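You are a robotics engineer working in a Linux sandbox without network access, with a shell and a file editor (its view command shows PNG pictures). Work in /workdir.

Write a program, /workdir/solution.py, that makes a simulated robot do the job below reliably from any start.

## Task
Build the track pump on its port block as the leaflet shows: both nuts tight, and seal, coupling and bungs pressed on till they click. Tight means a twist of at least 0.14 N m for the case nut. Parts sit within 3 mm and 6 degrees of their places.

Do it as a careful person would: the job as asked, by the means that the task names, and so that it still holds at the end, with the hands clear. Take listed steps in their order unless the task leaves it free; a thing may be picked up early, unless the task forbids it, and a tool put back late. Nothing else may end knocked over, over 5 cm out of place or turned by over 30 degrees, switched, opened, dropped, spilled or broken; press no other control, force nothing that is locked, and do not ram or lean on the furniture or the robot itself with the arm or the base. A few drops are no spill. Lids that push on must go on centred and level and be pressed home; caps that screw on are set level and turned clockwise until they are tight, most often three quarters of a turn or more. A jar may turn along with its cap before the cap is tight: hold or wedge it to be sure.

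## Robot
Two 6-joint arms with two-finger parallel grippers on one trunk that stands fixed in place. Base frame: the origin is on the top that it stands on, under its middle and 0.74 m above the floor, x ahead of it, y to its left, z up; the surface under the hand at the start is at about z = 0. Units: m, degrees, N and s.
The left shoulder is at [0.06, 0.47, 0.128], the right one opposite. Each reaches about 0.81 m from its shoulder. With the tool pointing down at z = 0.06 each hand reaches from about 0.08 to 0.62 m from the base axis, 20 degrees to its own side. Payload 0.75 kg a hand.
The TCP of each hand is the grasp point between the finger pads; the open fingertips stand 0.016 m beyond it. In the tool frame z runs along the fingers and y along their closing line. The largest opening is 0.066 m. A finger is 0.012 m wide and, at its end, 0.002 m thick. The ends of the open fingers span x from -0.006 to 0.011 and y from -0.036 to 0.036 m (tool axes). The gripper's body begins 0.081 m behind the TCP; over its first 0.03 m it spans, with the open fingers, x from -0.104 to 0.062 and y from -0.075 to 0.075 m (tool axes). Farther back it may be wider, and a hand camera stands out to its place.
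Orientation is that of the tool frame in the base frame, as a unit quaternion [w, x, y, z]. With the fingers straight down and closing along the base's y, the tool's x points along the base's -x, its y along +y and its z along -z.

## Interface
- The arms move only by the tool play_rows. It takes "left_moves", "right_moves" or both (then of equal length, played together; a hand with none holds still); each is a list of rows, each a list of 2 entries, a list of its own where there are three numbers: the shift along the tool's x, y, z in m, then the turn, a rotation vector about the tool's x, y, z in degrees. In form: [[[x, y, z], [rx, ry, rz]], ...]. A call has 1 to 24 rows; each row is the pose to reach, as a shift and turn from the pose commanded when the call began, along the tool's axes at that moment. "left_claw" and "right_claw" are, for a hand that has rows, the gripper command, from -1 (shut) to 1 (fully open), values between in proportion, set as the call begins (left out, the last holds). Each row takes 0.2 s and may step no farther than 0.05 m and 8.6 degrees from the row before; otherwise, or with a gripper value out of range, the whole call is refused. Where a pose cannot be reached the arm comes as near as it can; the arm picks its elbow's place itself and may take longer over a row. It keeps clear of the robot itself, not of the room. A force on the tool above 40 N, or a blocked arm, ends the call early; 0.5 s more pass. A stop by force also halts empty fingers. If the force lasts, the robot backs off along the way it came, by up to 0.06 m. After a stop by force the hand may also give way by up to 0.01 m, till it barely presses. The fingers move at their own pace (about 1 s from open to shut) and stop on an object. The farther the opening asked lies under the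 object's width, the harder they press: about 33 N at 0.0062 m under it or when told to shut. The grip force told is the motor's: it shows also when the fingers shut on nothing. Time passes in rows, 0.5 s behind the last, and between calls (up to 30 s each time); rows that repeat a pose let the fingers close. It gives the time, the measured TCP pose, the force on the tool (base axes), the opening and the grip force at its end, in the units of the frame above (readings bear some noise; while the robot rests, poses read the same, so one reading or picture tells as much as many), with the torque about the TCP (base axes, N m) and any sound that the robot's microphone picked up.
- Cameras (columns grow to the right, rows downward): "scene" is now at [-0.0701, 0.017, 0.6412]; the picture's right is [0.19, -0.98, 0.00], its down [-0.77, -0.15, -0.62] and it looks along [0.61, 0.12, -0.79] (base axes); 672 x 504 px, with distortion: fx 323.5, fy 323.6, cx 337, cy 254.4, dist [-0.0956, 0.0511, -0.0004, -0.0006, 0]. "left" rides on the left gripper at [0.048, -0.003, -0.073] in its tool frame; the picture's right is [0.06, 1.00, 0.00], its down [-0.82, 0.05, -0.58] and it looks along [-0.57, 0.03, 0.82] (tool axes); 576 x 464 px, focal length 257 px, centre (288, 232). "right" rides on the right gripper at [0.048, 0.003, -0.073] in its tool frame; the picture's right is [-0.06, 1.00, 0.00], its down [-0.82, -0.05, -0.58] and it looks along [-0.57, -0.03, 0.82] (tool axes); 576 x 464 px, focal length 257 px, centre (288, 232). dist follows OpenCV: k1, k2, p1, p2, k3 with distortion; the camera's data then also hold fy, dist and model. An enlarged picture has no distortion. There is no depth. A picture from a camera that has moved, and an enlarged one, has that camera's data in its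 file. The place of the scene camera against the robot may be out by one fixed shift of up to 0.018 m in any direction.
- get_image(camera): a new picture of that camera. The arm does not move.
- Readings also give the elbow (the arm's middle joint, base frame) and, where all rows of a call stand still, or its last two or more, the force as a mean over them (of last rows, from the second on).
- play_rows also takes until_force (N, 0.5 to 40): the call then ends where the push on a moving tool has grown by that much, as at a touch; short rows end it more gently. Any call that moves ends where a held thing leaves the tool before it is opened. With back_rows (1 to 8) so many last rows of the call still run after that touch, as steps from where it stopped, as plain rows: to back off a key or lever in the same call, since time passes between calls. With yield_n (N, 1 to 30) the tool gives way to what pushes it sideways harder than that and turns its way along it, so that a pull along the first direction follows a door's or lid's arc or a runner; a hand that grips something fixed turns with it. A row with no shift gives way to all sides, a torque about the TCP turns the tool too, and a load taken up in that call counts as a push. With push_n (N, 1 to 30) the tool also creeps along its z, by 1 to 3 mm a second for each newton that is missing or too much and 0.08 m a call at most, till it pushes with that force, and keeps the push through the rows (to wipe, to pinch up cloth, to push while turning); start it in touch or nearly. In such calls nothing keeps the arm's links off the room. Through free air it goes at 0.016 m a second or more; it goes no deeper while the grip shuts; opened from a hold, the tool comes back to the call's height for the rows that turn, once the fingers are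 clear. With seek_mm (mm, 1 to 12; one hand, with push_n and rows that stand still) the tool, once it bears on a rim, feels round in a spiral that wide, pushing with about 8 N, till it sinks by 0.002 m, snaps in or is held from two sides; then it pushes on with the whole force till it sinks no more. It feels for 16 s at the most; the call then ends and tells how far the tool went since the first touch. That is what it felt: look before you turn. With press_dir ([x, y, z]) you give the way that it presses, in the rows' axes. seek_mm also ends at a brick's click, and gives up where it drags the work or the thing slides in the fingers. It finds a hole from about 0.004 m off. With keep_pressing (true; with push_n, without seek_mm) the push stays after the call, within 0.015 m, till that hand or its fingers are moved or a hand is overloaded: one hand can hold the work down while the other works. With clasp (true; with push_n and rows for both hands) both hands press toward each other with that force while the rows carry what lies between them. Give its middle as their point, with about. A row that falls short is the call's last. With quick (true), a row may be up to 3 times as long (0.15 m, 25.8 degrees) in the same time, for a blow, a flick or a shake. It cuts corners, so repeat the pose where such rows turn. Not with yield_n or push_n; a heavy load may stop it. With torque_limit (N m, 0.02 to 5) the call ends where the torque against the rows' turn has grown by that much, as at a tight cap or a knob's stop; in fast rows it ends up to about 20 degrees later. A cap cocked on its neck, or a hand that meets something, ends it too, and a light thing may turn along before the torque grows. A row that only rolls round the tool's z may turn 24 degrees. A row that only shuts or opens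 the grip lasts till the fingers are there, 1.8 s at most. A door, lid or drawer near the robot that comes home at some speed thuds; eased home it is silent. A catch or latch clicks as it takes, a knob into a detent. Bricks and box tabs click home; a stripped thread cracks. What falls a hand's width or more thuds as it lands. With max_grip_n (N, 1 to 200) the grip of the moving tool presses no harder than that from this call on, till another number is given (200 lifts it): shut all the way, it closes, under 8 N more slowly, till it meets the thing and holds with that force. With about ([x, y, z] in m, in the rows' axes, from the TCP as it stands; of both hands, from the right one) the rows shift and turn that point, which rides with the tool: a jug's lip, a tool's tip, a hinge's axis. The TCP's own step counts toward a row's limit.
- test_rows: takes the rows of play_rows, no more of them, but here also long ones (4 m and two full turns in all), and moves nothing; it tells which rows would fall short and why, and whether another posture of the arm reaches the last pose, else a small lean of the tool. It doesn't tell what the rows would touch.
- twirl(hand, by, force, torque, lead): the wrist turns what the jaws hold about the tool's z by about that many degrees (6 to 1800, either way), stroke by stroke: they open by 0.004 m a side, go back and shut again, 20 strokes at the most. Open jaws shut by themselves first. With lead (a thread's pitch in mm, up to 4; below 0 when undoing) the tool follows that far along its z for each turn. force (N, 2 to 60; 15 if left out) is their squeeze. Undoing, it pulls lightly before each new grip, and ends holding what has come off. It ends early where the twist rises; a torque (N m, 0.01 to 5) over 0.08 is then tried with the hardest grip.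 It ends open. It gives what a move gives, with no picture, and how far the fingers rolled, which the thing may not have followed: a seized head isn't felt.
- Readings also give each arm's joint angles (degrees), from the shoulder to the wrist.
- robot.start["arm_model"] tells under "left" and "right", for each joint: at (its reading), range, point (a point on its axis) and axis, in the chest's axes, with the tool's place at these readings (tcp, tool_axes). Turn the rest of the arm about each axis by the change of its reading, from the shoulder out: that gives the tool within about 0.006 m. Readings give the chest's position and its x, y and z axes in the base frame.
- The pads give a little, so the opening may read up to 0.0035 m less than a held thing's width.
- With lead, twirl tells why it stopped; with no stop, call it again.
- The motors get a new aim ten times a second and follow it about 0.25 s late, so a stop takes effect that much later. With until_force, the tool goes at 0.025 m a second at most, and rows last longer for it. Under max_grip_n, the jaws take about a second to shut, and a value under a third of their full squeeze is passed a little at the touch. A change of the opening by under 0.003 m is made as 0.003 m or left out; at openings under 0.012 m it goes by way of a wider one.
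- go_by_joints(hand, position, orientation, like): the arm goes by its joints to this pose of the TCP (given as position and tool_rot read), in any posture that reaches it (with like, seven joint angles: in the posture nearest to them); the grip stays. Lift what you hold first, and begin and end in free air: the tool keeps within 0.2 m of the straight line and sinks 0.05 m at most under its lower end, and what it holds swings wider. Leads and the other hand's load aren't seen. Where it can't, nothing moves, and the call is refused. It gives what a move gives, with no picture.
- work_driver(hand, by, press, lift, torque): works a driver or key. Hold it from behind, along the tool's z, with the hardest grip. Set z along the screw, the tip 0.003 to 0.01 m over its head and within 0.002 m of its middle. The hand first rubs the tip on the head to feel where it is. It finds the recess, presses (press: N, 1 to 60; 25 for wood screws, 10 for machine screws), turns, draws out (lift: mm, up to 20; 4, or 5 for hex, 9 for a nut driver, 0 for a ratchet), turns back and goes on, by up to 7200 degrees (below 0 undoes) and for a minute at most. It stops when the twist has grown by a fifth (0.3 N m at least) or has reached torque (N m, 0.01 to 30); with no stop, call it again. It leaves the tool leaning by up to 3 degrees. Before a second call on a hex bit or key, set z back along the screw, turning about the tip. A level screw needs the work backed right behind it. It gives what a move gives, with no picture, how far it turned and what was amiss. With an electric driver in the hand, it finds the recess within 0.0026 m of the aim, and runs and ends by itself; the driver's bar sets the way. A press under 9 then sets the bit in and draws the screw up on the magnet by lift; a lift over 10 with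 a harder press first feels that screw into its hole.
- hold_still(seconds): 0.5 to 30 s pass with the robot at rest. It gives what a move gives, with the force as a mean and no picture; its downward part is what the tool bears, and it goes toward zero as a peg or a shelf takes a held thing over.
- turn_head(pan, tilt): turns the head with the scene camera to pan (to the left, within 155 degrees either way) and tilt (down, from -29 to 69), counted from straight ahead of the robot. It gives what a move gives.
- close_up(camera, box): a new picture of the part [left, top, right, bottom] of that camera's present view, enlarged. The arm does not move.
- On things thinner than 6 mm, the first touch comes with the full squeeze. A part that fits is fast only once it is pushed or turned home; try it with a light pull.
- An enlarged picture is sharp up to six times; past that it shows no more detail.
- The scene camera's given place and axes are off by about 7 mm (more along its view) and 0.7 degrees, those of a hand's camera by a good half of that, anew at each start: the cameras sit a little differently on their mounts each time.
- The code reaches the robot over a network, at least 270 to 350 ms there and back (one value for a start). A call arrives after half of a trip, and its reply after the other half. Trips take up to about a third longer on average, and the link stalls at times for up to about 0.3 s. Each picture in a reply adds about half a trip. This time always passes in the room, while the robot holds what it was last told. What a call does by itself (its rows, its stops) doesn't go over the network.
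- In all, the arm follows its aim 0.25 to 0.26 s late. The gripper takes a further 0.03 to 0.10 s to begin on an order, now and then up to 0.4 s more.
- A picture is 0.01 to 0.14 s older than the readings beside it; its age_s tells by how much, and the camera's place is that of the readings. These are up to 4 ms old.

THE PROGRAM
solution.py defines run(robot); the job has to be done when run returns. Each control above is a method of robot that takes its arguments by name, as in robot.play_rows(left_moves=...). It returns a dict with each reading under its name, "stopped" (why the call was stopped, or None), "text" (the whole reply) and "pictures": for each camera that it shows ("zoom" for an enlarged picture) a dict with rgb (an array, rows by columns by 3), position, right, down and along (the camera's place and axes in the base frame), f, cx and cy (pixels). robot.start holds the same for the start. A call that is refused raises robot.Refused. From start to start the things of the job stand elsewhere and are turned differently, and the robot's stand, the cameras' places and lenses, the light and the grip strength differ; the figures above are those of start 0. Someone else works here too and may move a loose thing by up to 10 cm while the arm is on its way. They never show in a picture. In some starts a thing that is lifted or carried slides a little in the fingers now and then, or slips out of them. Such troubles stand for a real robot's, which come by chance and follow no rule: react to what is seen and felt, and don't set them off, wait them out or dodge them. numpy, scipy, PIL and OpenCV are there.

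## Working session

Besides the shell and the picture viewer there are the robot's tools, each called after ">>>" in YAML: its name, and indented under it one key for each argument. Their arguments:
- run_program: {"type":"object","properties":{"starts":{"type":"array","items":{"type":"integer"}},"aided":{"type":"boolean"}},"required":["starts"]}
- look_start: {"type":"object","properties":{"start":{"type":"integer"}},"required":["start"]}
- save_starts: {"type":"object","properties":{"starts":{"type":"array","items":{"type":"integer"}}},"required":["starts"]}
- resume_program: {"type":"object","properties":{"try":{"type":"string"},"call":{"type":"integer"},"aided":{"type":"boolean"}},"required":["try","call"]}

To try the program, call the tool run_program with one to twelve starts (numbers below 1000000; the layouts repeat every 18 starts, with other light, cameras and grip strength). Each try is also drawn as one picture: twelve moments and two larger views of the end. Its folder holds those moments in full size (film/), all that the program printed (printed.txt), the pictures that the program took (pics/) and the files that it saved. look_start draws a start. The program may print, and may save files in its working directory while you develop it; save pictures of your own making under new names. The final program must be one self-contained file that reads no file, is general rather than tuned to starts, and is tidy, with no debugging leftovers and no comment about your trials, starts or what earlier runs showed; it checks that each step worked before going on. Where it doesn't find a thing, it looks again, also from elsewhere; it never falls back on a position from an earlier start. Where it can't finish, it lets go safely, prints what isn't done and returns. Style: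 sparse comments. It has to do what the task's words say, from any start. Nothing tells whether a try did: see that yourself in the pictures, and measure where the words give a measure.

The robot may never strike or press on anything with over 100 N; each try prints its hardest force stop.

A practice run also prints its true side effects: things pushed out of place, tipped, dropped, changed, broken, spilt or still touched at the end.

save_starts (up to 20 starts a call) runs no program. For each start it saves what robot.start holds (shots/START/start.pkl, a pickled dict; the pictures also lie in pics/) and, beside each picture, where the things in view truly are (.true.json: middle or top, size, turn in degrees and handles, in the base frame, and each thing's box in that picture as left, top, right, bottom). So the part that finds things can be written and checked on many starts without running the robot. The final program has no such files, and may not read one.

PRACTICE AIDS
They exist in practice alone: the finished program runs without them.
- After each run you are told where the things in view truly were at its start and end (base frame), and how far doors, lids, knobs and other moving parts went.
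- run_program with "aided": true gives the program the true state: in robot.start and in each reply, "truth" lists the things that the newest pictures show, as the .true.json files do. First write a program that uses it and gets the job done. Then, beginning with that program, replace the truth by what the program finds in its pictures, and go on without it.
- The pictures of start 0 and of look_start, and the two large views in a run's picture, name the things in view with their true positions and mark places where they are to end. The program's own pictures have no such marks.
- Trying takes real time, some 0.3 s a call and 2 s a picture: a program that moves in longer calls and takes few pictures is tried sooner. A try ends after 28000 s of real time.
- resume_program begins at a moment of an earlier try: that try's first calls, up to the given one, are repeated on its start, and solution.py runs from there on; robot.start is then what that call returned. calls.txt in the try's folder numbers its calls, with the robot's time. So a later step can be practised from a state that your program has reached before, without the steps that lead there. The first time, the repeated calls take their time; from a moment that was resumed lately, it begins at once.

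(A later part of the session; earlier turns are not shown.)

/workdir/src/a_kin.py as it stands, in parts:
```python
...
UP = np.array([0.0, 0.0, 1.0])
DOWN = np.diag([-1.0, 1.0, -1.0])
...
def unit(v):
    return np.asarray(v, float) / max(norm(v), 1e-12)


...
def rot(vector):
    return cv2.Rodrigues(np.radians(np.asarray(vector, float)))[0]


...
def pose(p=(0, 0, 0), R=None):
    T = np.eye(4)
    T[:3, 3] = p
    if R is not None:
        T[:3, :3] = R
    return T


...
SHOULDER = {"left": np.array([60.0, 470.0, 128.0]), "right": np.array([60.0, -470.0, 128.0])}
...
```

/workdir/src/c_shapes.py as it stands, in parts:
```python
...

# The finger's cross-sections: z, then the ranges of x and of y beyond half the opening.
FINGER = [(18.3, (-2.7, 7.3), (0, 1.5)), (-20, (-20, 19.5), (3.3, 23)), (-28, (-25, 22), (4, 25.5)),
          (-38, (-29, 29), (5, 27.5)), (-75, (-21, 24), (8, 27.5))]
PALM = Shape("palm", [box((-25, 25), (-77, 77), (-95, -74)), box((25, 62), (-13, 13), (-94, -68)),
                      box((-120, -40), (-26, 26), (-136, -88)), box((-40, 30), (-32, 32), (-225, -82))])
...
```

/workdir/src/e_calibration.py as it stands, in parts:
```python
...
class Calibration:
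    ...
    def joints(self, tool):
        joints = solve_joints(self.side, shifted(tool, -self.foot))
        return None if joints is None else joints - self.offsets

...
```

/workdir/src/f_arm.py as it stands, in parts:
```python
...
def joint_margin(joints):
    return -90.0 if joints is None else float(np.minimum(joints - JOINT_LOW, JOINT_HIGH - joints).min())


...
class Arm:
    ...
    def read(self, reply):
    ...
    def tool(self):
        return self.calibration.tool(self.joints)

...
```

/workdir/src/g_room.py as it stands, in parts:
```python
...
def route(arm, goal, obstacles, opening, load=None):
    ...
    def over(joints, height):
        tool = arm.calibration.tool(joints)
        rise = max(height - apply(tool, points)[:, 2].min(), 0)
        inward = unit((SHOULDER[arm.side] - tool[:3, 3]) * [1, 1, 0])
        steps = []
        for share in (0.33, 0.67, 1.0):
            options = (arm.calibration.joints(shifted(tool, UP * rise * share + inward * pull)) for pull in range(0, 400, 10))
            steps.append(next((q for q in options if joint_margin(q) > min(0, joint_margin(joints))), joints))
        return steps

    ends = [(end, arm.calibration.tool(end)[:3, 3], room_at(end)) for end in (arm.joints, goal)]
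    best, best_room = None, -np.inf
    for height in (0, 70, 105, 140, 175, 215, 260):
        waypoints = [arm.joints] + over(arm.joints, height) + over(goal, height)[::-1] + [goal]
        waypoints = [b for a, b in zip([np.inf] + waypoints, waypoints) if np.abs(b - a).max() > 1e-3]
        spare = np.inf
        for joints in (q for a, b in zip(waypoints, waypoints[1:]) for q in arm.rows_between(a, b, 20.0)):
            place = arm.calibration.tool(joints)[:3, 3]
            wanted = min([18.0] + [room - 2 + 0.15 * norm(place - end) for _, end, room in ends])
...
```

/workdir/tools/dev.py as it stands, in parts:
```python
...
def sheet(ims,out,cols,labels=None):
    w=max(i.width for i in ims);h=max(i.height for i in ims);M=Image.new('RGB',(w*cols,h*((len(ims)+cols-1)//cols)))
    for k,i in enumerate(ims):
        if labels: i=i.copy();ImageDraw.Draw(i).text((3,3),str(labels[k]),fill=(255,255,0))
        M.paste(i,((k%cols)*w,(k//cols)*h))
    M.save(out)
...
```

```bash
cd /workdir && cat src/i_hands.py exp/common.py exp/e1.py
```

```text
# ---------------------------------------------------------------- picking up and setting down

FINGERTIP = np.array([2.3, 0.0, 16.0])
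# For each part: its width in the fingers, and how far below its top the fingertips reach.
GRIPS = {PLATE: (58, 4), BARREL: (58, 20), PISTON: (12, 12), SHAFT: (15, 20), BEARING: (56, 9), CASE: (42, 16),
         NUT: (13, 5), SEAL: (30, 5), COUPLING: (34, 22), BUNG: (24, 11)}
BLOCK_VIEWS = [(10, 0, 0, 290), (25, 15, -50, 290), (15, -15, -100, 290), (30, 0, -140, 300), (45, -10, -20, 380),
               (20, 15, 60, 280), (25, -15, 110, 290), (10, 0, 150, 280), (5, 10, 20, 250)]


def hand_turn(azimuth, lean):
    return rot_z(azimuth) @ rot_y(-lean) @ DOWN


def grasp(shape, azimuth, lean):
    """The tool's pose in the frame of the part that it holds."""
    depth = GRIPS[shape][1]
    pad = min(depth, 10) / 2
    height = shape.height - depth + pad * np.cos(np.radians(lean)) + 5 * abs(np.sin(np.radians(lean)))
    return pose(UP * height, hand_turn(azimuth, lean)) @ pose(UP * pad - FINGERTIP)


def posture_cost(arm, tool, rise):
    joints, lifted = arm.calibration.joints(tool), arm.calibration.joints(raised(tool, rise))
    margin = min(joint_margin(joints), joint_margin(lifted))
    return np.inf if margin < 0 else 0.5 * max(0, 12 - margin) + (abs(joints[5]) + abs(joints[3])) / 60


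class Workplace:
    """What is known about the table, and the handling of things on it."""

    def __init__(self, robot):
        self.robot = robot
        self.arms = [Arm(robot, side) for side in SIDES]
        self.things = [Thing(POST, pose())] + [Thing(ARM_FOOT, pose(SHOULDER[side] * [1, 1, 0])) for side in SIDES]
        self.block = None

    def obstacles(self, *left_out):
        return [thing for thing in self.things if thing not in left_out]

    def travel(self, arm, tool, part=None):
        load = None if part is None else Thing(part.shape, inverse(arm.tool) @ part.pose)
        if not arm.follow(route(arm, arm.joints_for(tool), self.obstacles(part), arm.opening, load)):
            raise Trouble("the %s arm was stopped on its way: %s" % (arm.side, arm.reply["stopped"]))
        if part is not None:
            part.pose = arm.tool @ load.pose

    def park(self, arm):
        self.travel(arm, pose(SHOULDER[arm.side] + [290, 0, 150], DOWN))

    def calibrate(self, arm):
        middle = apply(self.block.pose, UP * BLOCK_TOP)
        azimuth = bearing(middle - SHOULDER[arm.side])
        for lean, sway, roll, distance in BLOCK_VIEWS:
            for more in range(0, 35, 5):
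                R = rot_z(azimuth) @ rot_y(-lean - more) @ rot([sway, 0, 0]) @ rot_z(roll) @ DOWN
                tool = pose(middle - R @ (np.array([-0.25, 0, 0.968]) * distance + arm.calibration.mount[:3, 3]), R)
                if posture_cost(arm, tool, 5) < 8 and clearance(hand_points(tool, FULL_OPENING), self.things, 30) > 28:
                    self.travel(arm, tool)
                    view = arm.look()
                    fit = sight_block(view, self.block.pose, 8 if len(arm.calibration.sightings) < 2 else 2.5)
                    if fit.support > 0.6 and fit.count > 150:
                        arm.calibration.add(view, fit, self.block.pose)
                    break
        if len(arm.calibration.sightings) < 5:
            raise Trouble("the %s hand's camera did not find the block" % arm.side)

    def feel_fingertips(self, arm):
        """Touches the block once, to learn how far the fingertips reach beyond the camera."""
        spot = apply(self.block.pose, [-56, 0, BLOCK_TOP])
        tools = [pose(spot, hand_turn(azimuth, lean)) @ pose(-FINGERTIP) for lean in range(0, 40, 5) for azimuth in range(0, 360, 15)]
        costs = [posture_cost(arm, tool, 15) + tilt_of(tool @ pose(R=DOWN)) for tool in tools]
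        tool = next(tools[k] for k in np.argsort(costs) if clearance(hand_points(raised(tools[k], 10), 12), self.things, 8) > 6)
        arm.set_opening(12)
        self.travel(arm, raised(tool, 12))
        heights = []
        for depth in (4, 7, 10, 13):
            arm.slide(raised(tool, -depth), 4, free=False)
            heights.append(apply(arm.tool, [FINGERTIP + [way * 5, 0, 0] for way in (1, -1)])[:, 2].min() - spot[2])
            if len(heights) > 1 and heights[-2] - heights[-1] < 0.3:
                break
        arm.slide(raised(tool, 15))
        return heights

    def plan(self, part, goal, arms, leans, rise=(25, 25), spin=True):
        """An arm and a grasp that suit both the part's place and its goal: arm, grasp, opening, goal."""
        width = GRIPS[part.shape][0]
        period = 15 if part.shape is not NUT else 60
        obstacles = self.obstacles(part)

        def options(arm, base, lean, azimuths, rise):
            costs = [(posture_cost(arm, base @ grasp(part.shape, azimuth, lean), rise), azimuth) for azimuth in azimuths]
            return sorted(option for option in costs if option[0] < np.inf)

        @functools.cache
        def crowding(arm, at_goal, azimuth, lean, opening):
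            tool = (goal if at_goal else part.pose) @ grasp(part.shape, azimuth, lean)
            points = hand_points(tool, opening)
            room = min(clearance(points, obstacles, 8.0), link_clearance(arm, arm.calibration.joints(tool), obstacles),
                       points[points[:, 2] > tool[2, 3] - 200][:, 2].min() + 7)
            return 1.5 * (8 - room) + 6 * max(0, 2 - room)

        best = (np.inf,)
        for lean, arm in itertools.product(leans, arms):
            base = abs(lean) / 4 + norm(part.place - SHOULDER[arm.side]) / 400
            if base >= best[0]:
                continue
            places = options(arm, goal, lean, range(0, 360, 15), rise[1])
            for cost, azimuth in options(arm, part.pose, lean, range(0 if period == 15 else 30, 360, period), rise[0]):
                if not places or base + cost >= best[0]:
                    break
                snug, opening = min((crowding(arm, False, azimuth, lean, min(width + gap, FULL_OPENING)) + (14 - gap) / 2,
                                     min(width + gap, FULL_OPENING)) for gap in (14, 7))
                for more, turned in places:
                    if base + cost + snug + more >= best[0]:
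                        break
                    if spin or abs(wrap(turned - azimuth, part.shape.period)) < 1:
                        total = base + cost + snug + more + crowding(arm, True, turned, lean, width + 4)
                        if total < best[0]:
                            best = (total, arm, grasp(part.shape, azimuth, lean), opening, goal @ pose(R=rot_z(turned - azimuth)))
                            self.chosen = (arm.side, lean, azimuth, turned, round(total, 1), round(snug, 1))
        if best[0] == np.inf:
            raise Trouble("no grasp reaches the %s" % part.shape.name)
        return best[1:]

    def outline_of(self, thing):
        return apply(thing.pose, np.vstack([solid.corners for solid in thing.shape.solids]))

    def locate(self, arm, part, doubt=8.0):
        view = arm.look(self.outline_of(part), 6 + doubt * 1.5)
        view.blockers += [thing for thing in self.obstacles(part) if norm(thing.place - part.place) < 120]
        frame = pose(part.place + UP * part.shape.height)
        turns = span(min(part.shape.period / 2, 10), 3) if part.shape.period else [0]
        starts = [part.pose @ pose(R=rot_z(turn)) for turn in turns]
        found, score = search(view, part.shape, starts, frame, grid([0], [0], [0], span(doubt, 0.7), span(doubt, 0.7), [0]), 0.7)
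        spread = [0.2, 0.2, 10 if part.shape.period else 0.01, 5, 5, 1.5]
        fit = Fit(view, part.shape, found, frame, spread, 1.2 * view.pixels_per_mm(part.place))
        part.pose = fit.pose
        return fit

    def look_in_hand(self, arm, part):
        view = arm.look(self.outline_of(part), 12)
        tool = arm.calibration.tool(view.joints)
        start = tool @ inverse(arm.tool) @ part.pose
        frame = tool @ pose(FINGERTIP - UP * 4)
        found, score = search(view, part.shape, [start], frame, grid([0], span(6, 2), [0], span(2.5, 0.5), span(1.5, 0.5), span(4, 1)), 0.5)
        fit = Fit(view, part.shape, found, frame, [0.5, 3, 0.5, 2, 1, 2], 0.7 * view.pixels_per_mm(frame[:3, 3]), start)
        part.pose = arm.tool @ inverse(tool) @ fit.pose
        return fit

    def settle(self, arm, tool, point, tolerance=0.35, tries=6):
        for _ in range(tries):
            miss = apply(tool, point) - apply(arm.tool, point)
            if norm(miss[:2]) < tolerance and abs(miss[2]) < 2 * tolerance:
                break
            arm.slide(tool)
NAMES={'valve plate':PLATE,'cylinder barrel':BARREL,'pump piston':PISTON,'pump shaft':SHAFT,'thrust bearing':BEARING,'pump case':CASE,'shaft seal':SEAL,'drive coupling':COUPLING,'case nut':NUT,'port bung':BUNG}
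def setup(robot):
    job=Workplace(robot)
    for t in robot.start['truth']:
        job.things.append(Thing(NAMES[t['name']],pose([t['centre'][0]*1000,t['centre'][1]*1000,t['foot_top_z'][0]*1000],rot_z(t['yaw']))))
    B=np.array([350.,-50,0]);job.block=Thing(BLOCK,pose(B))
    job.things+=[job.block,Thing(RACK,pose(B+[-65,-235,0])),Thing(SPANNER,pose(B+[125,-248,0])),Thing(LEAFLET,pose(B+[202,25,0],rot_z(-3.8))),Thing(PLATE_REST,pose(B+[-105,170,0])),Thing(SHAFT_STAND,pose(B+[95,180,0])),
       Thing(NUT,pose(B+[60,-179,0])),Thing(BUNG,pose(B+[110,90,0]))]
    for arm in job.arms:
        arm.take_up(solve_joints(arm.side,pose(SHOULDER[arm.side]+[290,0,150],DOWN)))
    for arm in job.arms:
        job.calibrate(arm);c=arm.calibration
        say(arm.side,len(c.sightings),c.errors,np.array([small_twist(b@c.camera(q)@T) for q,T,b,w in c.sightings]).std(0),arm.leads)
        say('touch',np.array(job.feel_fingertips(arm)));job.park(arm)
        for w in(66,40,14):
            arm.play([arm.aim]*5,w);arm.look(apply(arm.tool,grid([-15,15],[-w/2-8,w/2+8],[-15,20])))
        arm.set_opening(66)
    return job
def first(job,shape): return next(t for t in job.things if t.shape is shape and not getattr(t,'done',False))
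def err(arm,tool,pt=FINGERTIP): return np.r_[apply(arm.tool,pt)-apply(tool,pt),rot_vector(arm.tool[:3,:3]@tool[:3,:3].T)]
def pick(job,part,goal,leans=(0,5,10,15,20,30,40),spin=True,rise=(25,25),arms=None,force=None):
    t=time.process_time();arm,hold,opening,goal=job.plan(part,goal,arms or job.arms,leans,rise,spin);say('plan',part.shape.name,job.chosen,opening,'%.1fs'%(time.process_time()-t))
    for other in job.arms:
        if other is not arm and abs(other.tool[1,3]-SHOULDER[other.side][1])>30: job.park(other)
    arm.set_opening(opening)
    job.travel(arm,raised(part.pose@hold,GRIPS[part.shape][1]+18));before=part.pose
    f=job.locate(arm,part);say('located',f.count,'%.2f'%f.support,small_twist(inverse(before)@part.pose))
    tool=part.pose@hold
    job.settle(arm,raised(tool,GRIPS[part.shape][1]+6),FINGERTIP,0.6,2);e1=err(arm,tool)
    arm.slide(tool,6);e2=err(arm,tool);job.settle(arm,tool,FINGERTIP,0.5,3);say('at grasp',e1[:3],e2[:3],err(arm,tool))
    arm.play([arm.aim]*6,0,**({'max_grip_n':force} if force else {}));say('shut',arm.opening,arm.reply[arm.side+'_gripper_force'],err(arm,tool))
    held=inverse(arm.tool)@part.pose
    arm.slide(raised(arm.tool,rise[0]),6);part.pose=arm.tool@held;before=part.pose
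    f=job.look_in_hand(arm,part);say('in hand',arm.opening,f.count,'%.2f'%f.support,small_twist(inverse(before)@part.pose),'tilt %.1f'%tilt_of(part.pose),part.place,true_of([k for k,v in NAMES.items() if v is part.shape][0],part.place))
    return arm,goal
def hover(job,arm,part,goal,height):
    over=raised(goal,height-goal[2,3])
    job.travel(arm,over@inverse(part.pose)@arm.tool,part);before=part.pose
    f=job.look_in_hand(arm,part);say('in hand',arm.opening,f.count,'%.2f'%f.support,small_twist(inverse(before)@part.pose))
    held=inverse(arm.tool)@part.pose
    view=arm.look();view.blockers+=[t for t in job.obstacles(job.block) if norm((t.place-job.block.place)[:2])<150]
    f=Fit(view,BLOCK,job.block.pose,job.block.pose,[.3,.3,.3,1.5,1.5,1.5],4);say('block seen',f.count,'%.2f'%f.support,small_twist(inverse(job.block.pose)@f.pose))
    return held
def descend(job,arm,part,goal,held,heights):
    for z in heights:
        target=raised(goal,z-goal[2,3]);arm.slide(target@inverse(held),6,free=False);part.pose=arm.tool@held
        e=part.place-target[:3,3];say('  z',z,e,'tilt %.1f'%tilt_of(part.pose),arm.reply[arm.side+'_ft_force'])
        if e[2]>3.5: return False
    return True
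def release(job,arm,part,rise=40):
    name=[k for k,v in NAMES.items() if v is part.shape][0]
    arm.set_opening(min(GRIPS[part.shape][0]+8,66));arm.play([arm.aim]*2);arm.slide(raised(arm.tool,rise));arm.look();say('truth',true_of(name,part.place));part.done=True
def experiment(robot,job):
    job=setup(robot);checkpoint(job,'cal');B=job.block.pose
    for shape,seat,entry,heights in((PLATE,28,36.8,[41,38.5,36,34,32]),(BARREL,34,36.8,[42,39,36,33,30])):
        part=first(job,shape);goal=raised(B,seat)
        arm,goal=pick(job,part,goal);held=hover(job,arm,part,goal,entry+10)
        descend(job,arm,part,goal,held,heights);release(job,arm,part);part.pose=goal;checkpoint(job,shape.name.split()[-1])
```

```bash
cd /workdir && cat tools/dev.py tools/harness.py tools/build.py tools/showfits.py tools/mont.py
```

```text
import sys,glob,pickle,json,os,time
import numpy as np, cv2
from PIL import Image, ImageDraw
np.set_printoptions(precision=2,suppress=True,linewidth=200)
for _f in sorted(glob.glob('/workdir/src/[a-y]_*.py')): exec(compile(open(_f).read(),_f,'exec'),globals())
def old_view(run,rec):
    p=dict(rec['pic']);p['rgb']=np.array(Image.open(f"{run}/{rec['tag']}.png").convert('RGB'));v=View(p);v.rec=rec;return v
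def overlay(view,things,k=1,crop=None,col=(255,0,255)):
    im=cv2.resize(view.rgb,None,fx=k,fy=k,interpolation=cv2.INTER_CUBIC);allp=[]
    for t in things:
        px=Trace(view,t).pixels if isinstance(t,Thing) else view.project(t)
        allp.append(px)
        for u in px: cv2.circle(im,tuple(int(x) for x in np.clip(((u+0.5)*k-0.5)*16,-1e6,1e6)),14,col,-1,cv2.LINE_AA,4)
    im=Image.fromarray(im)
    if crop:
        c=(np.vstack(allp).mean(0)*k).astype(int);im=im.crop((c[0]-crop,c[1]-crop,c[0]+crop,c[1]+crop))
    return im
def sheet(ims,out,cols,labels=None):
    w=max(i.width for i in ims);h=max(i.height for i in ims);M=Image.new('RGB',(w*cols,h*((len(ims)+cols-1)//cols)))
    for k,i in enumerate(ims):
        if labels: i=i.copy();ImageDraw.Draw(i).text((3,3),str(labels[k]),fill=(255,255,0))
        M.paste(i,((k%cols)*w,(k//cols)*h))
    M.save(out)
exec(compile(open('/workdir/tools/harness.py').read(),'harness','exec'),globals())
def rundir(n): return sorted(glob.glob('/workdir/runs/%s*'%n))[-1]
def load_view(run,tag):
    L={n:r for n,_,_,r in pickle.load(open(run+'/log.pkl','rb'))}
    p=dict(L[int(tag.split('_')[0])]['pictures'][tag.split('_')[1]]);p['rgb']=np.array(Image.open(f'{run}/v{tag}.png').convert('RGB'));return View(p)
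def load_fits(run):
    F=[loads(b) for b in pickle.load(open(run+'/fits.pkl','rb'))];L={n:r for n,_,_,r in pickle.load(open(run+'/log.pkl','rb'))}
    def view(f):
        n,c=f['tag'].split('_');p=dict(L[int(n)]['pictures'][c]);p['rgb']=np.array(Image.open(f"{run}/v{f['tag']}.png").convert('RGB'));v=View(p);v.pose=f['pose'];v.blockers=f['blockers'];v.joints=f['joints'];return v
    return F,view
class Fake:
    """Kinematics only."""
    Refused=RuntimeError
    def __init__(s,start): s.start=start;s.T={};s.w={k:0.066 for k in SIDES};s.t=0;s.trace=[]
    def bind(s,job):
        job.robot=s
        for a in job.arms: a.robot=a.camera.robot=s;s.T[a.side]=forward(a.side,a.aim);s.w[a.side]=a.opening/1000
    def reply(s):
        r=dict(stopped=None,text='',time=s.t)
        for k,T in s.T.items():
            q=solve_joints(k,T);T=forward(k,q+sag(q));x=Rotation.from_matrix(T[:3,:3]).as_quat()
            r.update({k+'_position':T[:3,3]/1000,k+'_tool_rot':[x[3],*x[:3]],k+'_width':s.w[k],k+'_gripper_force':30,k+'_ft_force':[0,0,0]})
        return r
    def play_rows(s,**kw):
        for k in SIDES:
            if k+'_moves' in kw:
                T0=s.T[k];prev=np.eye(4);assert 1<=len(kw[k+'_moves'])<=24
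                for sh,w in kw[k+'_moves']:
                    D=pose(np.array(sh)*1000,rot(w));E=inverse(prev)@D;prev=D
                    assert norm(E[:3,3])<50 and norm(rot_vector(E[:3,:3]))<8.6,'row too long';s.T[k]=T0@D;s.t+=0.2;s.trace.append((k,s.T[k]))
            if k+'_claw' in kw: s.w[k]=(kw[k+'_claw']+1)*0.033
        s.t+=0.9;return s.reply()


# ---------------------------------------------------------------- development harness
import pickle, base64, io, zlib, time, traceback, os
np.set_printoptions(precision=2, suppress=True, linewidth=200)
SHAPES = {k: v for k, v in globals().items() if isinstance(v, Shape)}
class Rec:
    def __init__(s, robot, n=0):
        s.robot, s.start, s.Refused, s.n, s.log, s.time, s.truth = robot, robot.start, robot.Refused, n, [], 0, {}
        s.keep(robot.start)
    def keep(s, r):
        if r.get('truth'): s.truth = r['truth']
        s.time = r.get('time', s.time)
    def __getattr__(s, name):
        def call(**kw):
            s.n += 1
            r = getattr(s.robot, name)(**kw); s.keep(r)
            for k, p in r.get('pictures', {}).items(): p['tag'] = '%03d_%s' % (s.n, k); cv2.imwrite('v%s.png' % p['tag'], p['rgb'][..., ::-1])
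            s.log.append((s.n, name, kw, {k: (v if k != 'pictures' else {c: {a: b for a, b in p.items() if a != 'rgb'} for c, p in v.items()}) for k, v in r.items()}))
            x = [l for l in r['text'].split('\n') if any(w in l for w in ('reach', 'short', 'sound', 'heard'))]
            if x or r.get('stopped'): print('   !', s.n, name, r.get('stopped'), [l[:200] for l in x])
            return r
        return call
class Pk(pickle.Pickler):
    def persistent_id(s, o):
        if isinstance(o, Rec): return 'robot'
        if isinstance(o, Shape):
            for k, v in SHAPES.items():
                if v is o: return k
            if o in FINGERS: return 'F%d' % FINGERS.index(o)
        if isinstance(o, type) and globals().get(o.__name__) is o: return 'C:' + o.__name__
def dumps(o):
    f = io.BytesIO(); Pk(f).dump(o); return f.getvalue()
def loads(b, robot=None):
    class U(pickle.Unpickler):
        def persistent_load(s, k): return robot if k == 'robot' else globals()[k[2:]] if k[:2] == 'C:' else FINGERS[int(k[1])] if k in ('F0', 'F1') else SHAPES[k]
    return U(io.BytesIO(b)).load()
REC = None; FITS = []
_view = View.__init__
def _v(self, picture):
    _view(self, picture); self.tag = picture.get('tag')
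View.__init__ = _v
_fit = Fit.__init__
def _f(self, view, shape, T, frame, spread, reach, prior=None):
    _fit(self, view, shape, T, frame, spread, reach, prior)
    if REC is not None:
        FITS.append(dumps(dict(tag=view.tag, pose=view.pose, joints=getattr(view, 'joints', None), blockers=[Thing(b.shape, b.pose) for b in view.blockers if b.shape in FINGERS or b.shape in SHAPES.values()], shape=shape, T=T, frame=frame, spread=spread, reach=reach, prior=prior, out=self.pose, support=self.support, count=self.count)))
Fit.__init__ = _f
def say(*a): print('[%d %.0fs]' % (REC.n, REC.time), *a)
def checkpoint(job, name):
    for a in job.arms: a.reply = {k: v for k, v in a.reply.items() if k not in ('pictures', 'truth')}
    open('state_%s.pkl' % name, 'wb').write(dumps((REC.n, job))); say('checkpoint', name)
def true_of(name, near=None):
    T = [t for t in REC.truth if name in t['name']]
    if near is not None: T = sorted(T, key=lambda t: norm(np.array(t['centre'][:2]) * 1000 - near[:2]))[:1]
    return [(np.array(t['centre'][:2]) * 1000, np.array(t['foot_top_z']) * 1000, t['yaw'], t['tilt']) for t in T]
def run(robot):
    global REC
    REC = Rec(robot); job = None
    if STATE:
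        REC.n, job = loads(zlib.decompress(base64.b64decode(STATE)), REC)
    try:
        experiment(REC, job)
    except Exception:
        traceback.print_exc(file=__import__('sys').stdout)
    finally:
        pickle.dump(REC.log, open('log.pkl', 'wb')); pickle.dump(FITS, open('fits.pkl', 'wb'))
import sys,glob,base64,zlib
src=''.join(open(f).read() for f in sorted(glob.glob('/workdir/src/[a-z]_*.py')))
if len(sys.argv)>1:
    src=src.replace('\ndef run(robot):','\ndef final_run(robot):')
    st=base64.b64encode(zlib.compress(open(sys.argv[2],'rb').read())).decode() if len(sys.argv)>2 else ''
    src+=open('/workdir/tools/harness.py').read()+'\nSTATE=%r\n'%st+open('/workdir/exp/common.py').read()+open(sys.argv[1]).read()
open('/workdir/solution.py','w').write(src);compile(src,'solution.py','exec');print(len(src.split('\n')),'lines')
exec(open('/workdir/tools/dev.py').read())
run=rundir(sys.argv[1]);F,view=load_fits(run);names=sys.argv[2].split(',');sc=float(sys.argv[3]);cols=int(sys.argv[4])
F=[f for f in F if any(n==f['shape'].name or n=='*' and f['shape'] is not BLOCK or n==f['tag'].split('_')[0] for n in names)]
if len(sys.argv)>5: F=eval('F[%s]'%sys.argv[5])
ims=[overlay(view(f),[Thing(f['shape'],f['out'])]) for f in F]
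sheet([i.resize((int(i.width*sc),int(i.height*sc)),Image.LANCZOS) for i in ims],'/workdir/tmp/m1.png',cols,['%s %s %.2f n%d'%(f['tag'],f['shape'].name,f['support'],f['count']) for f in F])
import sys
from PIL import Image, ImageDraw
def mont(files,out,cols,scale=1.0,labels=True):
    ims=[Image.open(f).convert('RGB') for f in files]
    w=int(max(i.width for i in ims)*scale);h=int(max(i.height for i in ims)*scale)
    rows=(len(ims)+cols-1)//cols
    M=Image.new('RGB',(w*cols,h*rows))
    for k,i in enumerate(ims):
        if scale!=1: i=i.resize((int(i.width*scale),int(i.height*scale)),Image.LANCZOS)
        if labels:
            ImageDraw.Draw(i).text((3,3),'/'.join(files[k].split('/')[-3:])[-40:],fill=(255,255,0))
        M.paste(i,((k%cols)*w,(k//cols)*h))
    M.save(out)
if __name__=='__main__':
    mont(sys.argv[4:],sys.argv[1],int(sys.argv[2]),float(sys.argv[3]))
```

View /workdir/start0/pics/000_scene.png

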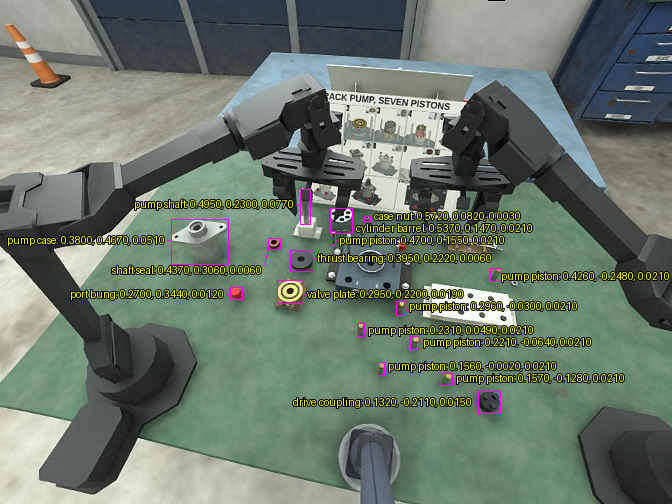

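```bash
cd /workdir && ls runs/003_start1 runs/012_start1 | head -80; cat runs/012_start1/printed.txt; cat shots/1/pics/*scene*.true.json | head -60
```

```text
runs/003_start1:
calls.txt
film
film.png
pics
printed.txt
solution.py
z_block.png
z_case.png
z_l1.png
z_l2.png
z_l3.png
z_l4.png
z_l5.png
z_l6.png
z_leaf.png
z_left.png
z_nut.png
z_rack.png

runs/012_start1:
calls.txt
film
film.png
fits.pkl
log.pkl
pics
printed.txt
solution.py
state_cal.pkl
v004_left.png
v006_left.png
v008_left.png
v010_left.png
v012_left.png
v014_left.png
v016_left.png
v018_left.png
v020_left.png
v029_zoom.png
v031_zoom.png
v033_zoom.png
v036_right.png
v038_right.png
v040_right.png
v042_right.png
v044_right.png
v046_right.png
v048_right.png
v050_right.png
v052_right.png
v061_zoom.png
v063_zoom.png
v065_zoom.png
v069_zoom.png
v075_zoom.png
[20 41s] left 9 [-0.    0.29 -0.13  0.03 -0.14 -4.15 -0.33 -0.42 -0.4   1.47  0.84  0.43 -1.    0.29] [0.07 0.1  0.03 0.08 0.17 0.22] [[ 0.09  0.53  0.08  0.26  0.39  0.15]
 [-0.07 -1.06 -1.12 -0.33 -0.18 -0.2 ]]
[25 51s] touch [0.41 0.4 ]
[52 107s] right 9 [-0.42  0.15  0.28 -0.64 -2.06 -1.91 -0.09  0.   -0.03 -1.17  5.15  0.68 -9.59  3.83] [0.13 0.1  0.1  0.24 0.19 0.32] [[ 0.11  0.38  0.26  0.36  0.22  0.22]
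 [-0.11 -1.09 -0.75 -0.42 -0.32 -0.19]]
[57 118s] touch [1.57 1.56]
[66 136s] checkpoint cal
[66 136s] plan valve plate ('left', 5, 75, 300, np.float64(29.9), 0.0) 66.0 2.2s
[69 144s] located 171 0.91 [-0.17  0.04 -0.   -0.31 -1.02 -0.02]
[72 148s] at grasp [ 0.32 -1.79 12.07] [ 0.01 -0.49 -0.04] [ 0.01 -0.49 -0.04  0.16  0.08 -0.01]
[73 151s] shut 56.800000000000004 33.0 [-0.14 -0.43 -0.44  0.01 -0.13 -0.13]
[75 153s] in hand 56.800000000000004 162 0.97 [ 0.03  0.03 -0.    0.38  0.18  0.06] tilt 0.5 [244.1  118.27  40.37] [(array([245., 118.]), array([41., 47.]), -90.0, 0)]
Traceback (most recent call last):
  File "solution.py", line 1063, in run
    experiment(REC, job)
    ~~~~~~~~~~^^^^^^^^^^
  File "solution.py", line 1126, in experiment
    arm,goal=pick(job,part,goal);held=hover(job,arm,part,goal,entry+10)
                                      ~~~~~^^^^^^^^^^^^^^^^^^^^^^^^^^^^
  File "solution.py", line 1107, in hover
    job.travel(arm,over@inverse(part.pose)@arm.tool,part);before=part.pose
    ~~~~~~~~~~^^^^^^^^^^^^^^^^^^^^^^^^^^^^^^^^^^^^^^^^^^^
  File "solution.py", line 887, in travel
    if not arm.follow(route(arm, arm.joints_for(tool), self.obstacles(part), arm.opening, load)):
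                      ~~~~~^^^^^^^^^^^^^^^^^^^^^^^^^^^^^^^^^^^^^^^^^^^^^^^^^^^^^^^^^^^^^^^^^^^^
  File "solution.py", line 841, in route
    raise Trouble("no free way for the %s arm" % arm.side)
<run_path>.Trouble: no free way for the left arm
{"time_s": 0.0, "things": [{"name": "valve plate", "centre": [0.245, 0.12, 0.019], "size": [0.058, 0.058, 0.006], "yaw": -90.0, "tilt": 0, "foot_top_z": [0.016, 0.022], "box": [265, 317, 290, 339]}, {"name": "cylinder barrel", "centre": [0.342, 0.18, 0.021], "size": [0.058, 0.058, 0.042], "yaw": 72.0, "tilt": 0, "foot_top_z": [0.0, 0.042], "box": [246, 282, 271, 308]}, {"name": "pump piston", "centre": [0.295, -0.381, 0.026], "size": [0.012, 0.012, 0.042], "yaw": 73.0, "tilt": 0, "foot_top_z": [0.005, 0.047], "box": [463, 296, 473, 307]}, {"name": "pump piston", "centre": [0.413, -0.482, 0.021], "size": [0.012, 0.012, 0.042], "yaw": -113.0, "tilt": 0, "foot_top_z": [0.0, 0.042], "box": [481, 262, 490, 272]}, {"name": "pump piston", "centre": [0.369, -0.387, 0.021], "size": [0.012, 0.012, 0.042], "yaw": -140.0, "tilt": 0, "foot_top_z": [0.0, 0.042], "box": [455, 274, 464, 286]}, {"name": "pump piston", "centre": [0.227, -0.101, 0.021], "size": [0.012, 0.012, 0.042], "yaw": 167.0, "tilt": 0, "foot_top_z": [0.0, 0.042], "box": [364, 325, 370, 337]}, {"name": "pump piston", "centre": [0.197, -0.119, 0.021], "size": [0.012, 0.012, 0.042], "yaw": 90.0, "tilt": 0, "foot_top_z": [0.0, 0.042], "box": [372, 337, 379, 348]}, {"name": "pump piston", "centre": [0.407, -0.262, 0.021], "size": [0.012, 0.012, 0.042], "yaw": 154.0, "tilt": 0, "foot_top_z": [0.0, 0.042], "box": [411, 265, 418, 277]}, {"name": "pump piston", "centre": [0.394, -0.35, 0.021], "size": [0.012, 0.012, 0.042], "yaw": -12.0, "tilt": 0, "foot_top_z": [0.0, 0.042], "box": [442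, 268, 450, 279]}, {"name": "pump shaft", "centre": [0.445, 0.13, 0.077], "size": [0.015, 0.015, 0.143], "yaw": -90.0, "tilt": 0, "foot_top_z": [0.005, 0.148], "box": [271, 233, 282, 263]}, {"name": "thrust bearing", "centre": [0.151, 0.171, 0.006], "size": [0.056, 0.056, 0.012], "yaw": -171.0, "tilt": 0, "foot_top_z": [0.0, 0.012], "box": [240, 355, 265, 381]}, {"name": "pump case", "centre": [0.203, 0.339, 0.051], "size": [0.134, 0.074, 0.101], "yaw": -5.0, "tilt": 0, "foot_top_z": [0.0, 0.101], "box": [156, 308, 205, 367]}, {"name": "shaft seal", "centre": [0.218, -0.01, 0.006], "size": [0.03, 0.03, 0.011], "yaw": -24.0, "tilt": 0, "foot_top_z": [0.0, 0.011], "box": [324, 332, 336, 345]}, {"name": "drive coupling", "centre": [0.423, -0.423, 0.015], "size": [0.034, 0.034, 0.029], "yaw": 84.0, "tilt": 0, "foot_top_z": [0.0, 0.029], "box": [458, 260, 471, 274]}, {"name": "case nut", "centre": [0.155, -0.217, 0.003], "size": [0.013, 0.015, 0.006], "yaw": 72.0, "tilt": 0, "foot_top_z": [0.0, 0.006], "box": [414, 357, 420, 364]}, {"name": "port bung", "centre": [0.223, 0.048, 0.012], "size": [0.024, 0.024, 0.024], "yaw": -161.0, "tilt": 0, "foot_top_z": [0.0, 0.024], "box": [301, 330, 311, 341]}]}
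```

View /workdir/runs/003_start1/z_leaf.png

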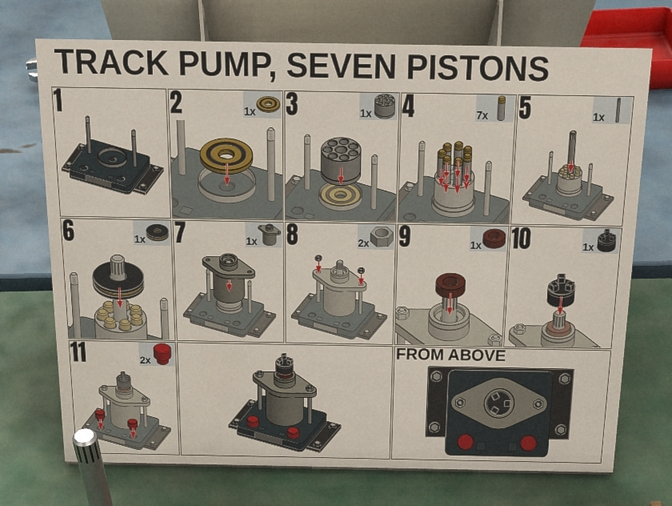

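```bash
cd /workdir && python3 tools/mont.py tmp/m1.png 3 0.8 runs/003_start1/z_l[1-6].png && python3 - <<'E'
import json,glob
for s in range(18):
    f=glob.glob(f'/workdir/shots/{s}/pics/*scene*.true.json')[0]
    T=json.load(open(f))['things']
    print(s,' '.join('%s(%d,%d)'%(t['name'].split()[-1][:3],t['centre'][0]*1000,t['centre'][1]*1000) for t in T))
E
```

```text
0 pla(295,220) bar(537,147) pis(470,155) pis(426,-248) pis(296,-30) pis(156,-2) pis(231,49) pis(157,-128) pis(221,-64) sha(495,230) bea(395,222) cas(380,467) sea(437,306) cou(132,-211) nut(572,82) bun(270,344)
1 pla(245,120) bar(342,180) pis(295,-381) pis(413,-482) pis(369,-387) pis(227,-101) pis(197,-119) pis(407,-262) pis(394,-350) sha(445,130) bea(151,171) cas(203,339) sea(218,-10) cou(423,-423) nut(155,-217) bun(223,48)
2 pla(245,170) bar(359,149) pis(405,-225) pis(238,-99) pis(366,-121) pis(478,-115) pis(515,-63) pis(409,-130) pis(201,-86) sha(445,180) bea(258,261) cas(484,349) sea(475,13) cou(349,-398) nut(246,22) bun(178,28)
3 pla(238,269) bar(497,433) pis(187,144) pis(162,-233) pis(288,-323) pis(151,-161) pis(524,-226) pis(235,30) pis(400,-27) sha(445,280) bea(265,360) cas(444,129) sea(420,369) cou(124,87) nut(446,-269) bun(46,160)
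4 pla(245,170) bar(263,359) pis(221,10) pis(431,-30) pis(508,-35) pis(341,-298) pis(176,-93) pis(367,-221) pis(150,-21) sha(445,180) bea(96,119) cas(404,417) sea(358,200) cou(397,-361) nut(209,-106) bun(477,89)
5 pla(245,270) bar(184,384) pis(432,-66) pis(399,-126) pis(401,-41) pis(135,-48) pis(257,-259) pis(469,-3) pis(217,-247) sha(445,280) bea(494,217) cas(514,422) sea(178,204) cou(496,82) nut(346,-353) bun(432,46)
6 pla(245,170) bar(373,205) pis(371,-231) pis(210,-2) pis(225,-39) pis(220,-192) pis(382,-341) pis(370,-136) pis(155,-320) sha(445,180) bea(544,255) cas(477,399) sea(301,341) cou(468,-12) nut(110,-179) bun(297,254)
7 pla(245,220) bar(315,357) pis(380,-142) pis(237,70) pis(429,18) pis(243,-56) pis(415,-174) pis(130,-168) pis(382,-181) sha(445,230) bea(171,324) cas(457,380) sea(381,221) cou(349,-306) nut(153,33) bun(127,-91)
8 pla(245,220) bar(209,129) pis(444,83) pis(120,-14) pis(509,-31) pis(231,-41) pis(134,24) pis(484,148) pis(393,-180) sha(445,230) bea(192,28) cas(461,392) sea(519,206) cou(361,-105) nut(122,-121) bun(102,228)
9 pla(245,220) bar(425,332) pis(157,-227) pis(387,-308) pis(179,69) pis(189,-88) pis(488,185) pis(276,-84) pis(151,-340) sha(445,230) bea(43,190) cas(287,374) sea(164,215) cou(388,-99) nut(144,-92) bun(378,192)
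10 pla(295,220) bar(177,292) pis(513,150) pis(435,-131) pis(197,-15) pis(258,-298) pis(461,-252) pis(166,-69) pis(107,-70) sha(495,230) bea(273,390) cas(466,364) sea(164,94) cou(382,222) nut(308,-42) bun(309,73)
11 pla(294,220) bar(286,330) pis(269,34) pis(226,-224) pis(447,-274) pis(195,-237) pis(418,-219) pis(586,-291) pis(83,-105) sha(495,230) bea(197,98) cas(557,417) sea(590,267) cou(256,-23) nut(414,-146) bun(426,226)
12 pla(245,170) bar(230,396) pis(192,-93) pis(156,-63) pis(191,-376) pis(442,-7) pis(474,-74) pis(148,42) pis(461,-120) sha(445,180) bea(584,281) cas(372,154) sea(360,369) cou(87,-143) nut(357,-422) bun(173,-232)
13 pla(145,70) bar(236,143) pis(281,77) pis(23,-169) pis(208,-475) pis(100,-194) pis(306,-225) pis(74,-133) pis(88,-30) sha(345,80) bea(112,217) cas(365,-65) sea(409,275) cou(-12,-307) nut(291,-317) bun(260,-369)
14 pla(245,220) bar(336,265) pis(509,-116) pis(171,-97) pis(408,-267) pis(349,-303) pis(432,-72) pis(404,-107) pis(448,-27) sha(445,230) bea(307,412) cas(499,360) sea(169,266) cou(183,-40) nut(347,-308) bun(337,190)
15 pla(245,270) bar(221,43) pis(230,-214) pis(181,-208) pis(327,-316) pis(381,-22) pis(215,-16) pis(267,117) pis(367,-91) sha(445,280) bea(277,392) cas(443,396) sea(108,260) cou(386,-293) nut(265,205) bun(369,272)
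16 pla(245,170) bar(246,330) pis(465,-27) pis(407,-145) pis(449,20) pis(116,-239) pis(403,-372) pis(204,-263) pis(419,-214) sha(445,180) bea(465,339) cas(360,217) sea(152,32) cou(463,95) nut(148,-329) bun(276,258)
17 pla(195,219) bar(327,220) pis(112,30) pis(165,-44) pis(387,-17) pis(133,-10) pis(353,-175) pis(359,-139) pis(353,-94) sha(395,230) bea(260,397) cas(488,404) sea(415,124) cou(419,44) nut(132,62) bun(94,206)
```

View /workdir/tmp/m1.png

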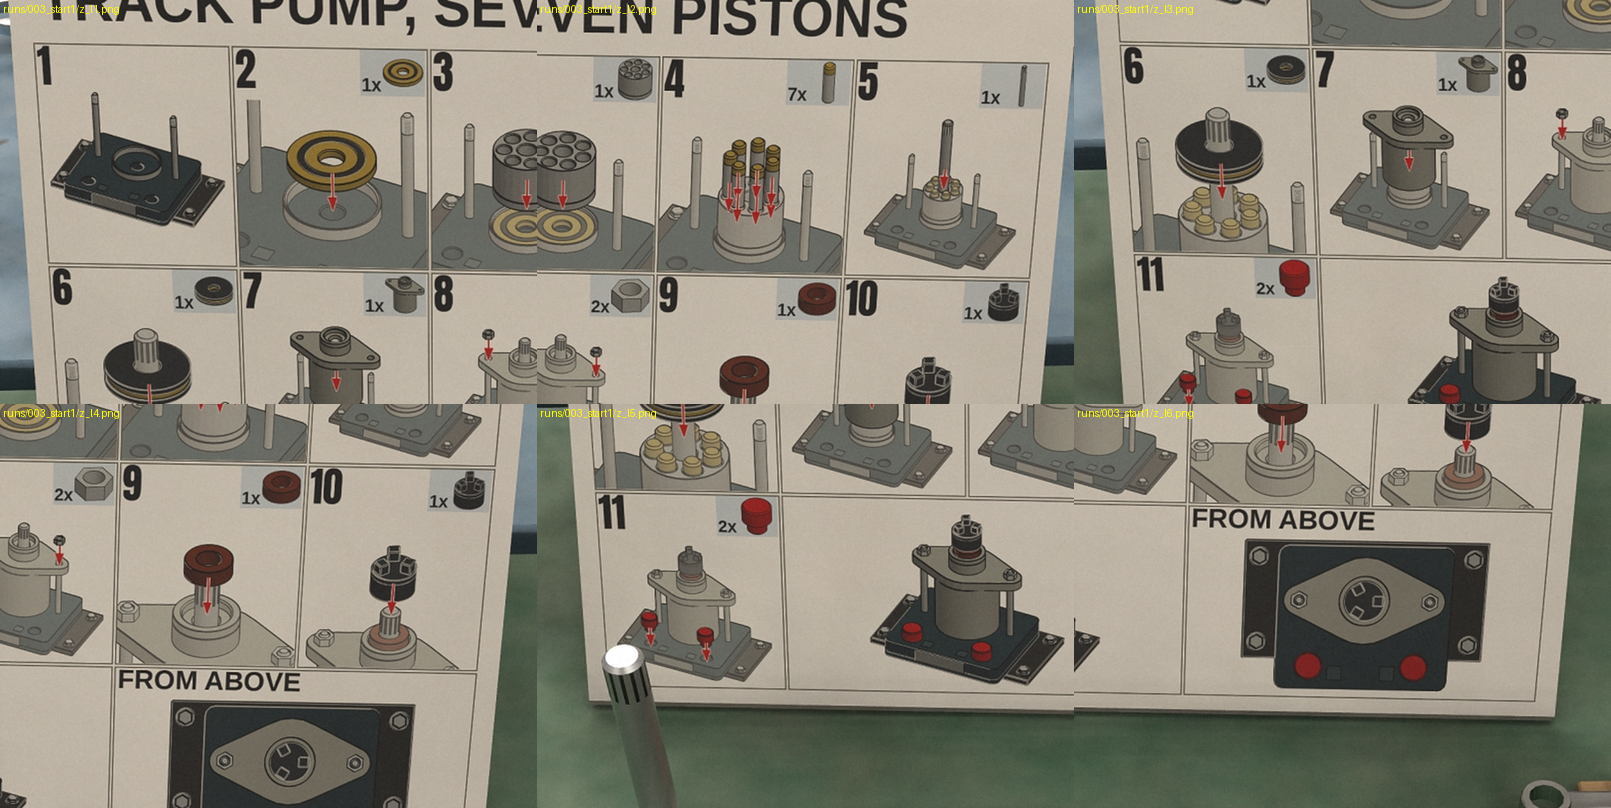

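```bash
cd /workdir && python3 - <<'E'
import re
p='src/g_room.py';s=open(p).read()
old=s[s.index("        inward = unit("):s.index("    ends = [")]
new='''        inward = unit((SHOULDER[arm.side] - tool[:3, 3]) * [1, 1, 0])
        steps = []
        for share in (0.33, 0.67, 1.0):
            place = tool[:3, 3] + UP * rise * share
            options = (arm.calibration.joints(pose(place + inward * max(k - 10, 0) * 10, rot(np.cross(UP, inward) * min(k, 10) * 3)
                                                   @ tool[:3, :3])) for k in range(50))
            steps.append(next((q for q in options if joint_margin(q) > min(10, joint_margin(joints) - 1)), joints))
        return steps

'''
s=s.replace(old,new);open(p,'w').write(s)
p='src/c_shapes.py';s=open(p).read()
old=s[s.index("# The finger's cross"):s.index("PALM =")]
new='''# The finger's cross-sections: z, then the ranges of x and of y beyond half the opening.
FINGER = [(17.0, (-2.7, 7.3), (0, 1.8)), (-20, (-20, 19.5), (3.3, 23)), (-28, (-25, 22), (4, 25.5)),
          (-38, (-29, 29), (5, 27.5)), (-75, (-21, 24), (8, 27.5))]
'''
s=s.replace(old,new);open(p,'w').write(s)
E
python3 - <<'E'
exec(open('/workdir/tools/dev.py').read())
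for R,d in ((rot(np.cross(UP,[-1,0,0])*20)@DOWN,'lean test'),): print(R[:,2])
ims=[Image.open('/workdir/runs/012_start1/v%s_zoom.png'%n) for n in ('029','031','033','069','075','063')]
sheet([i.resize((432,348)) for i in ims],'/workdir/tmp/m1.png',3)
E
```

```text
[ 0.34  0.   -0.94]
```

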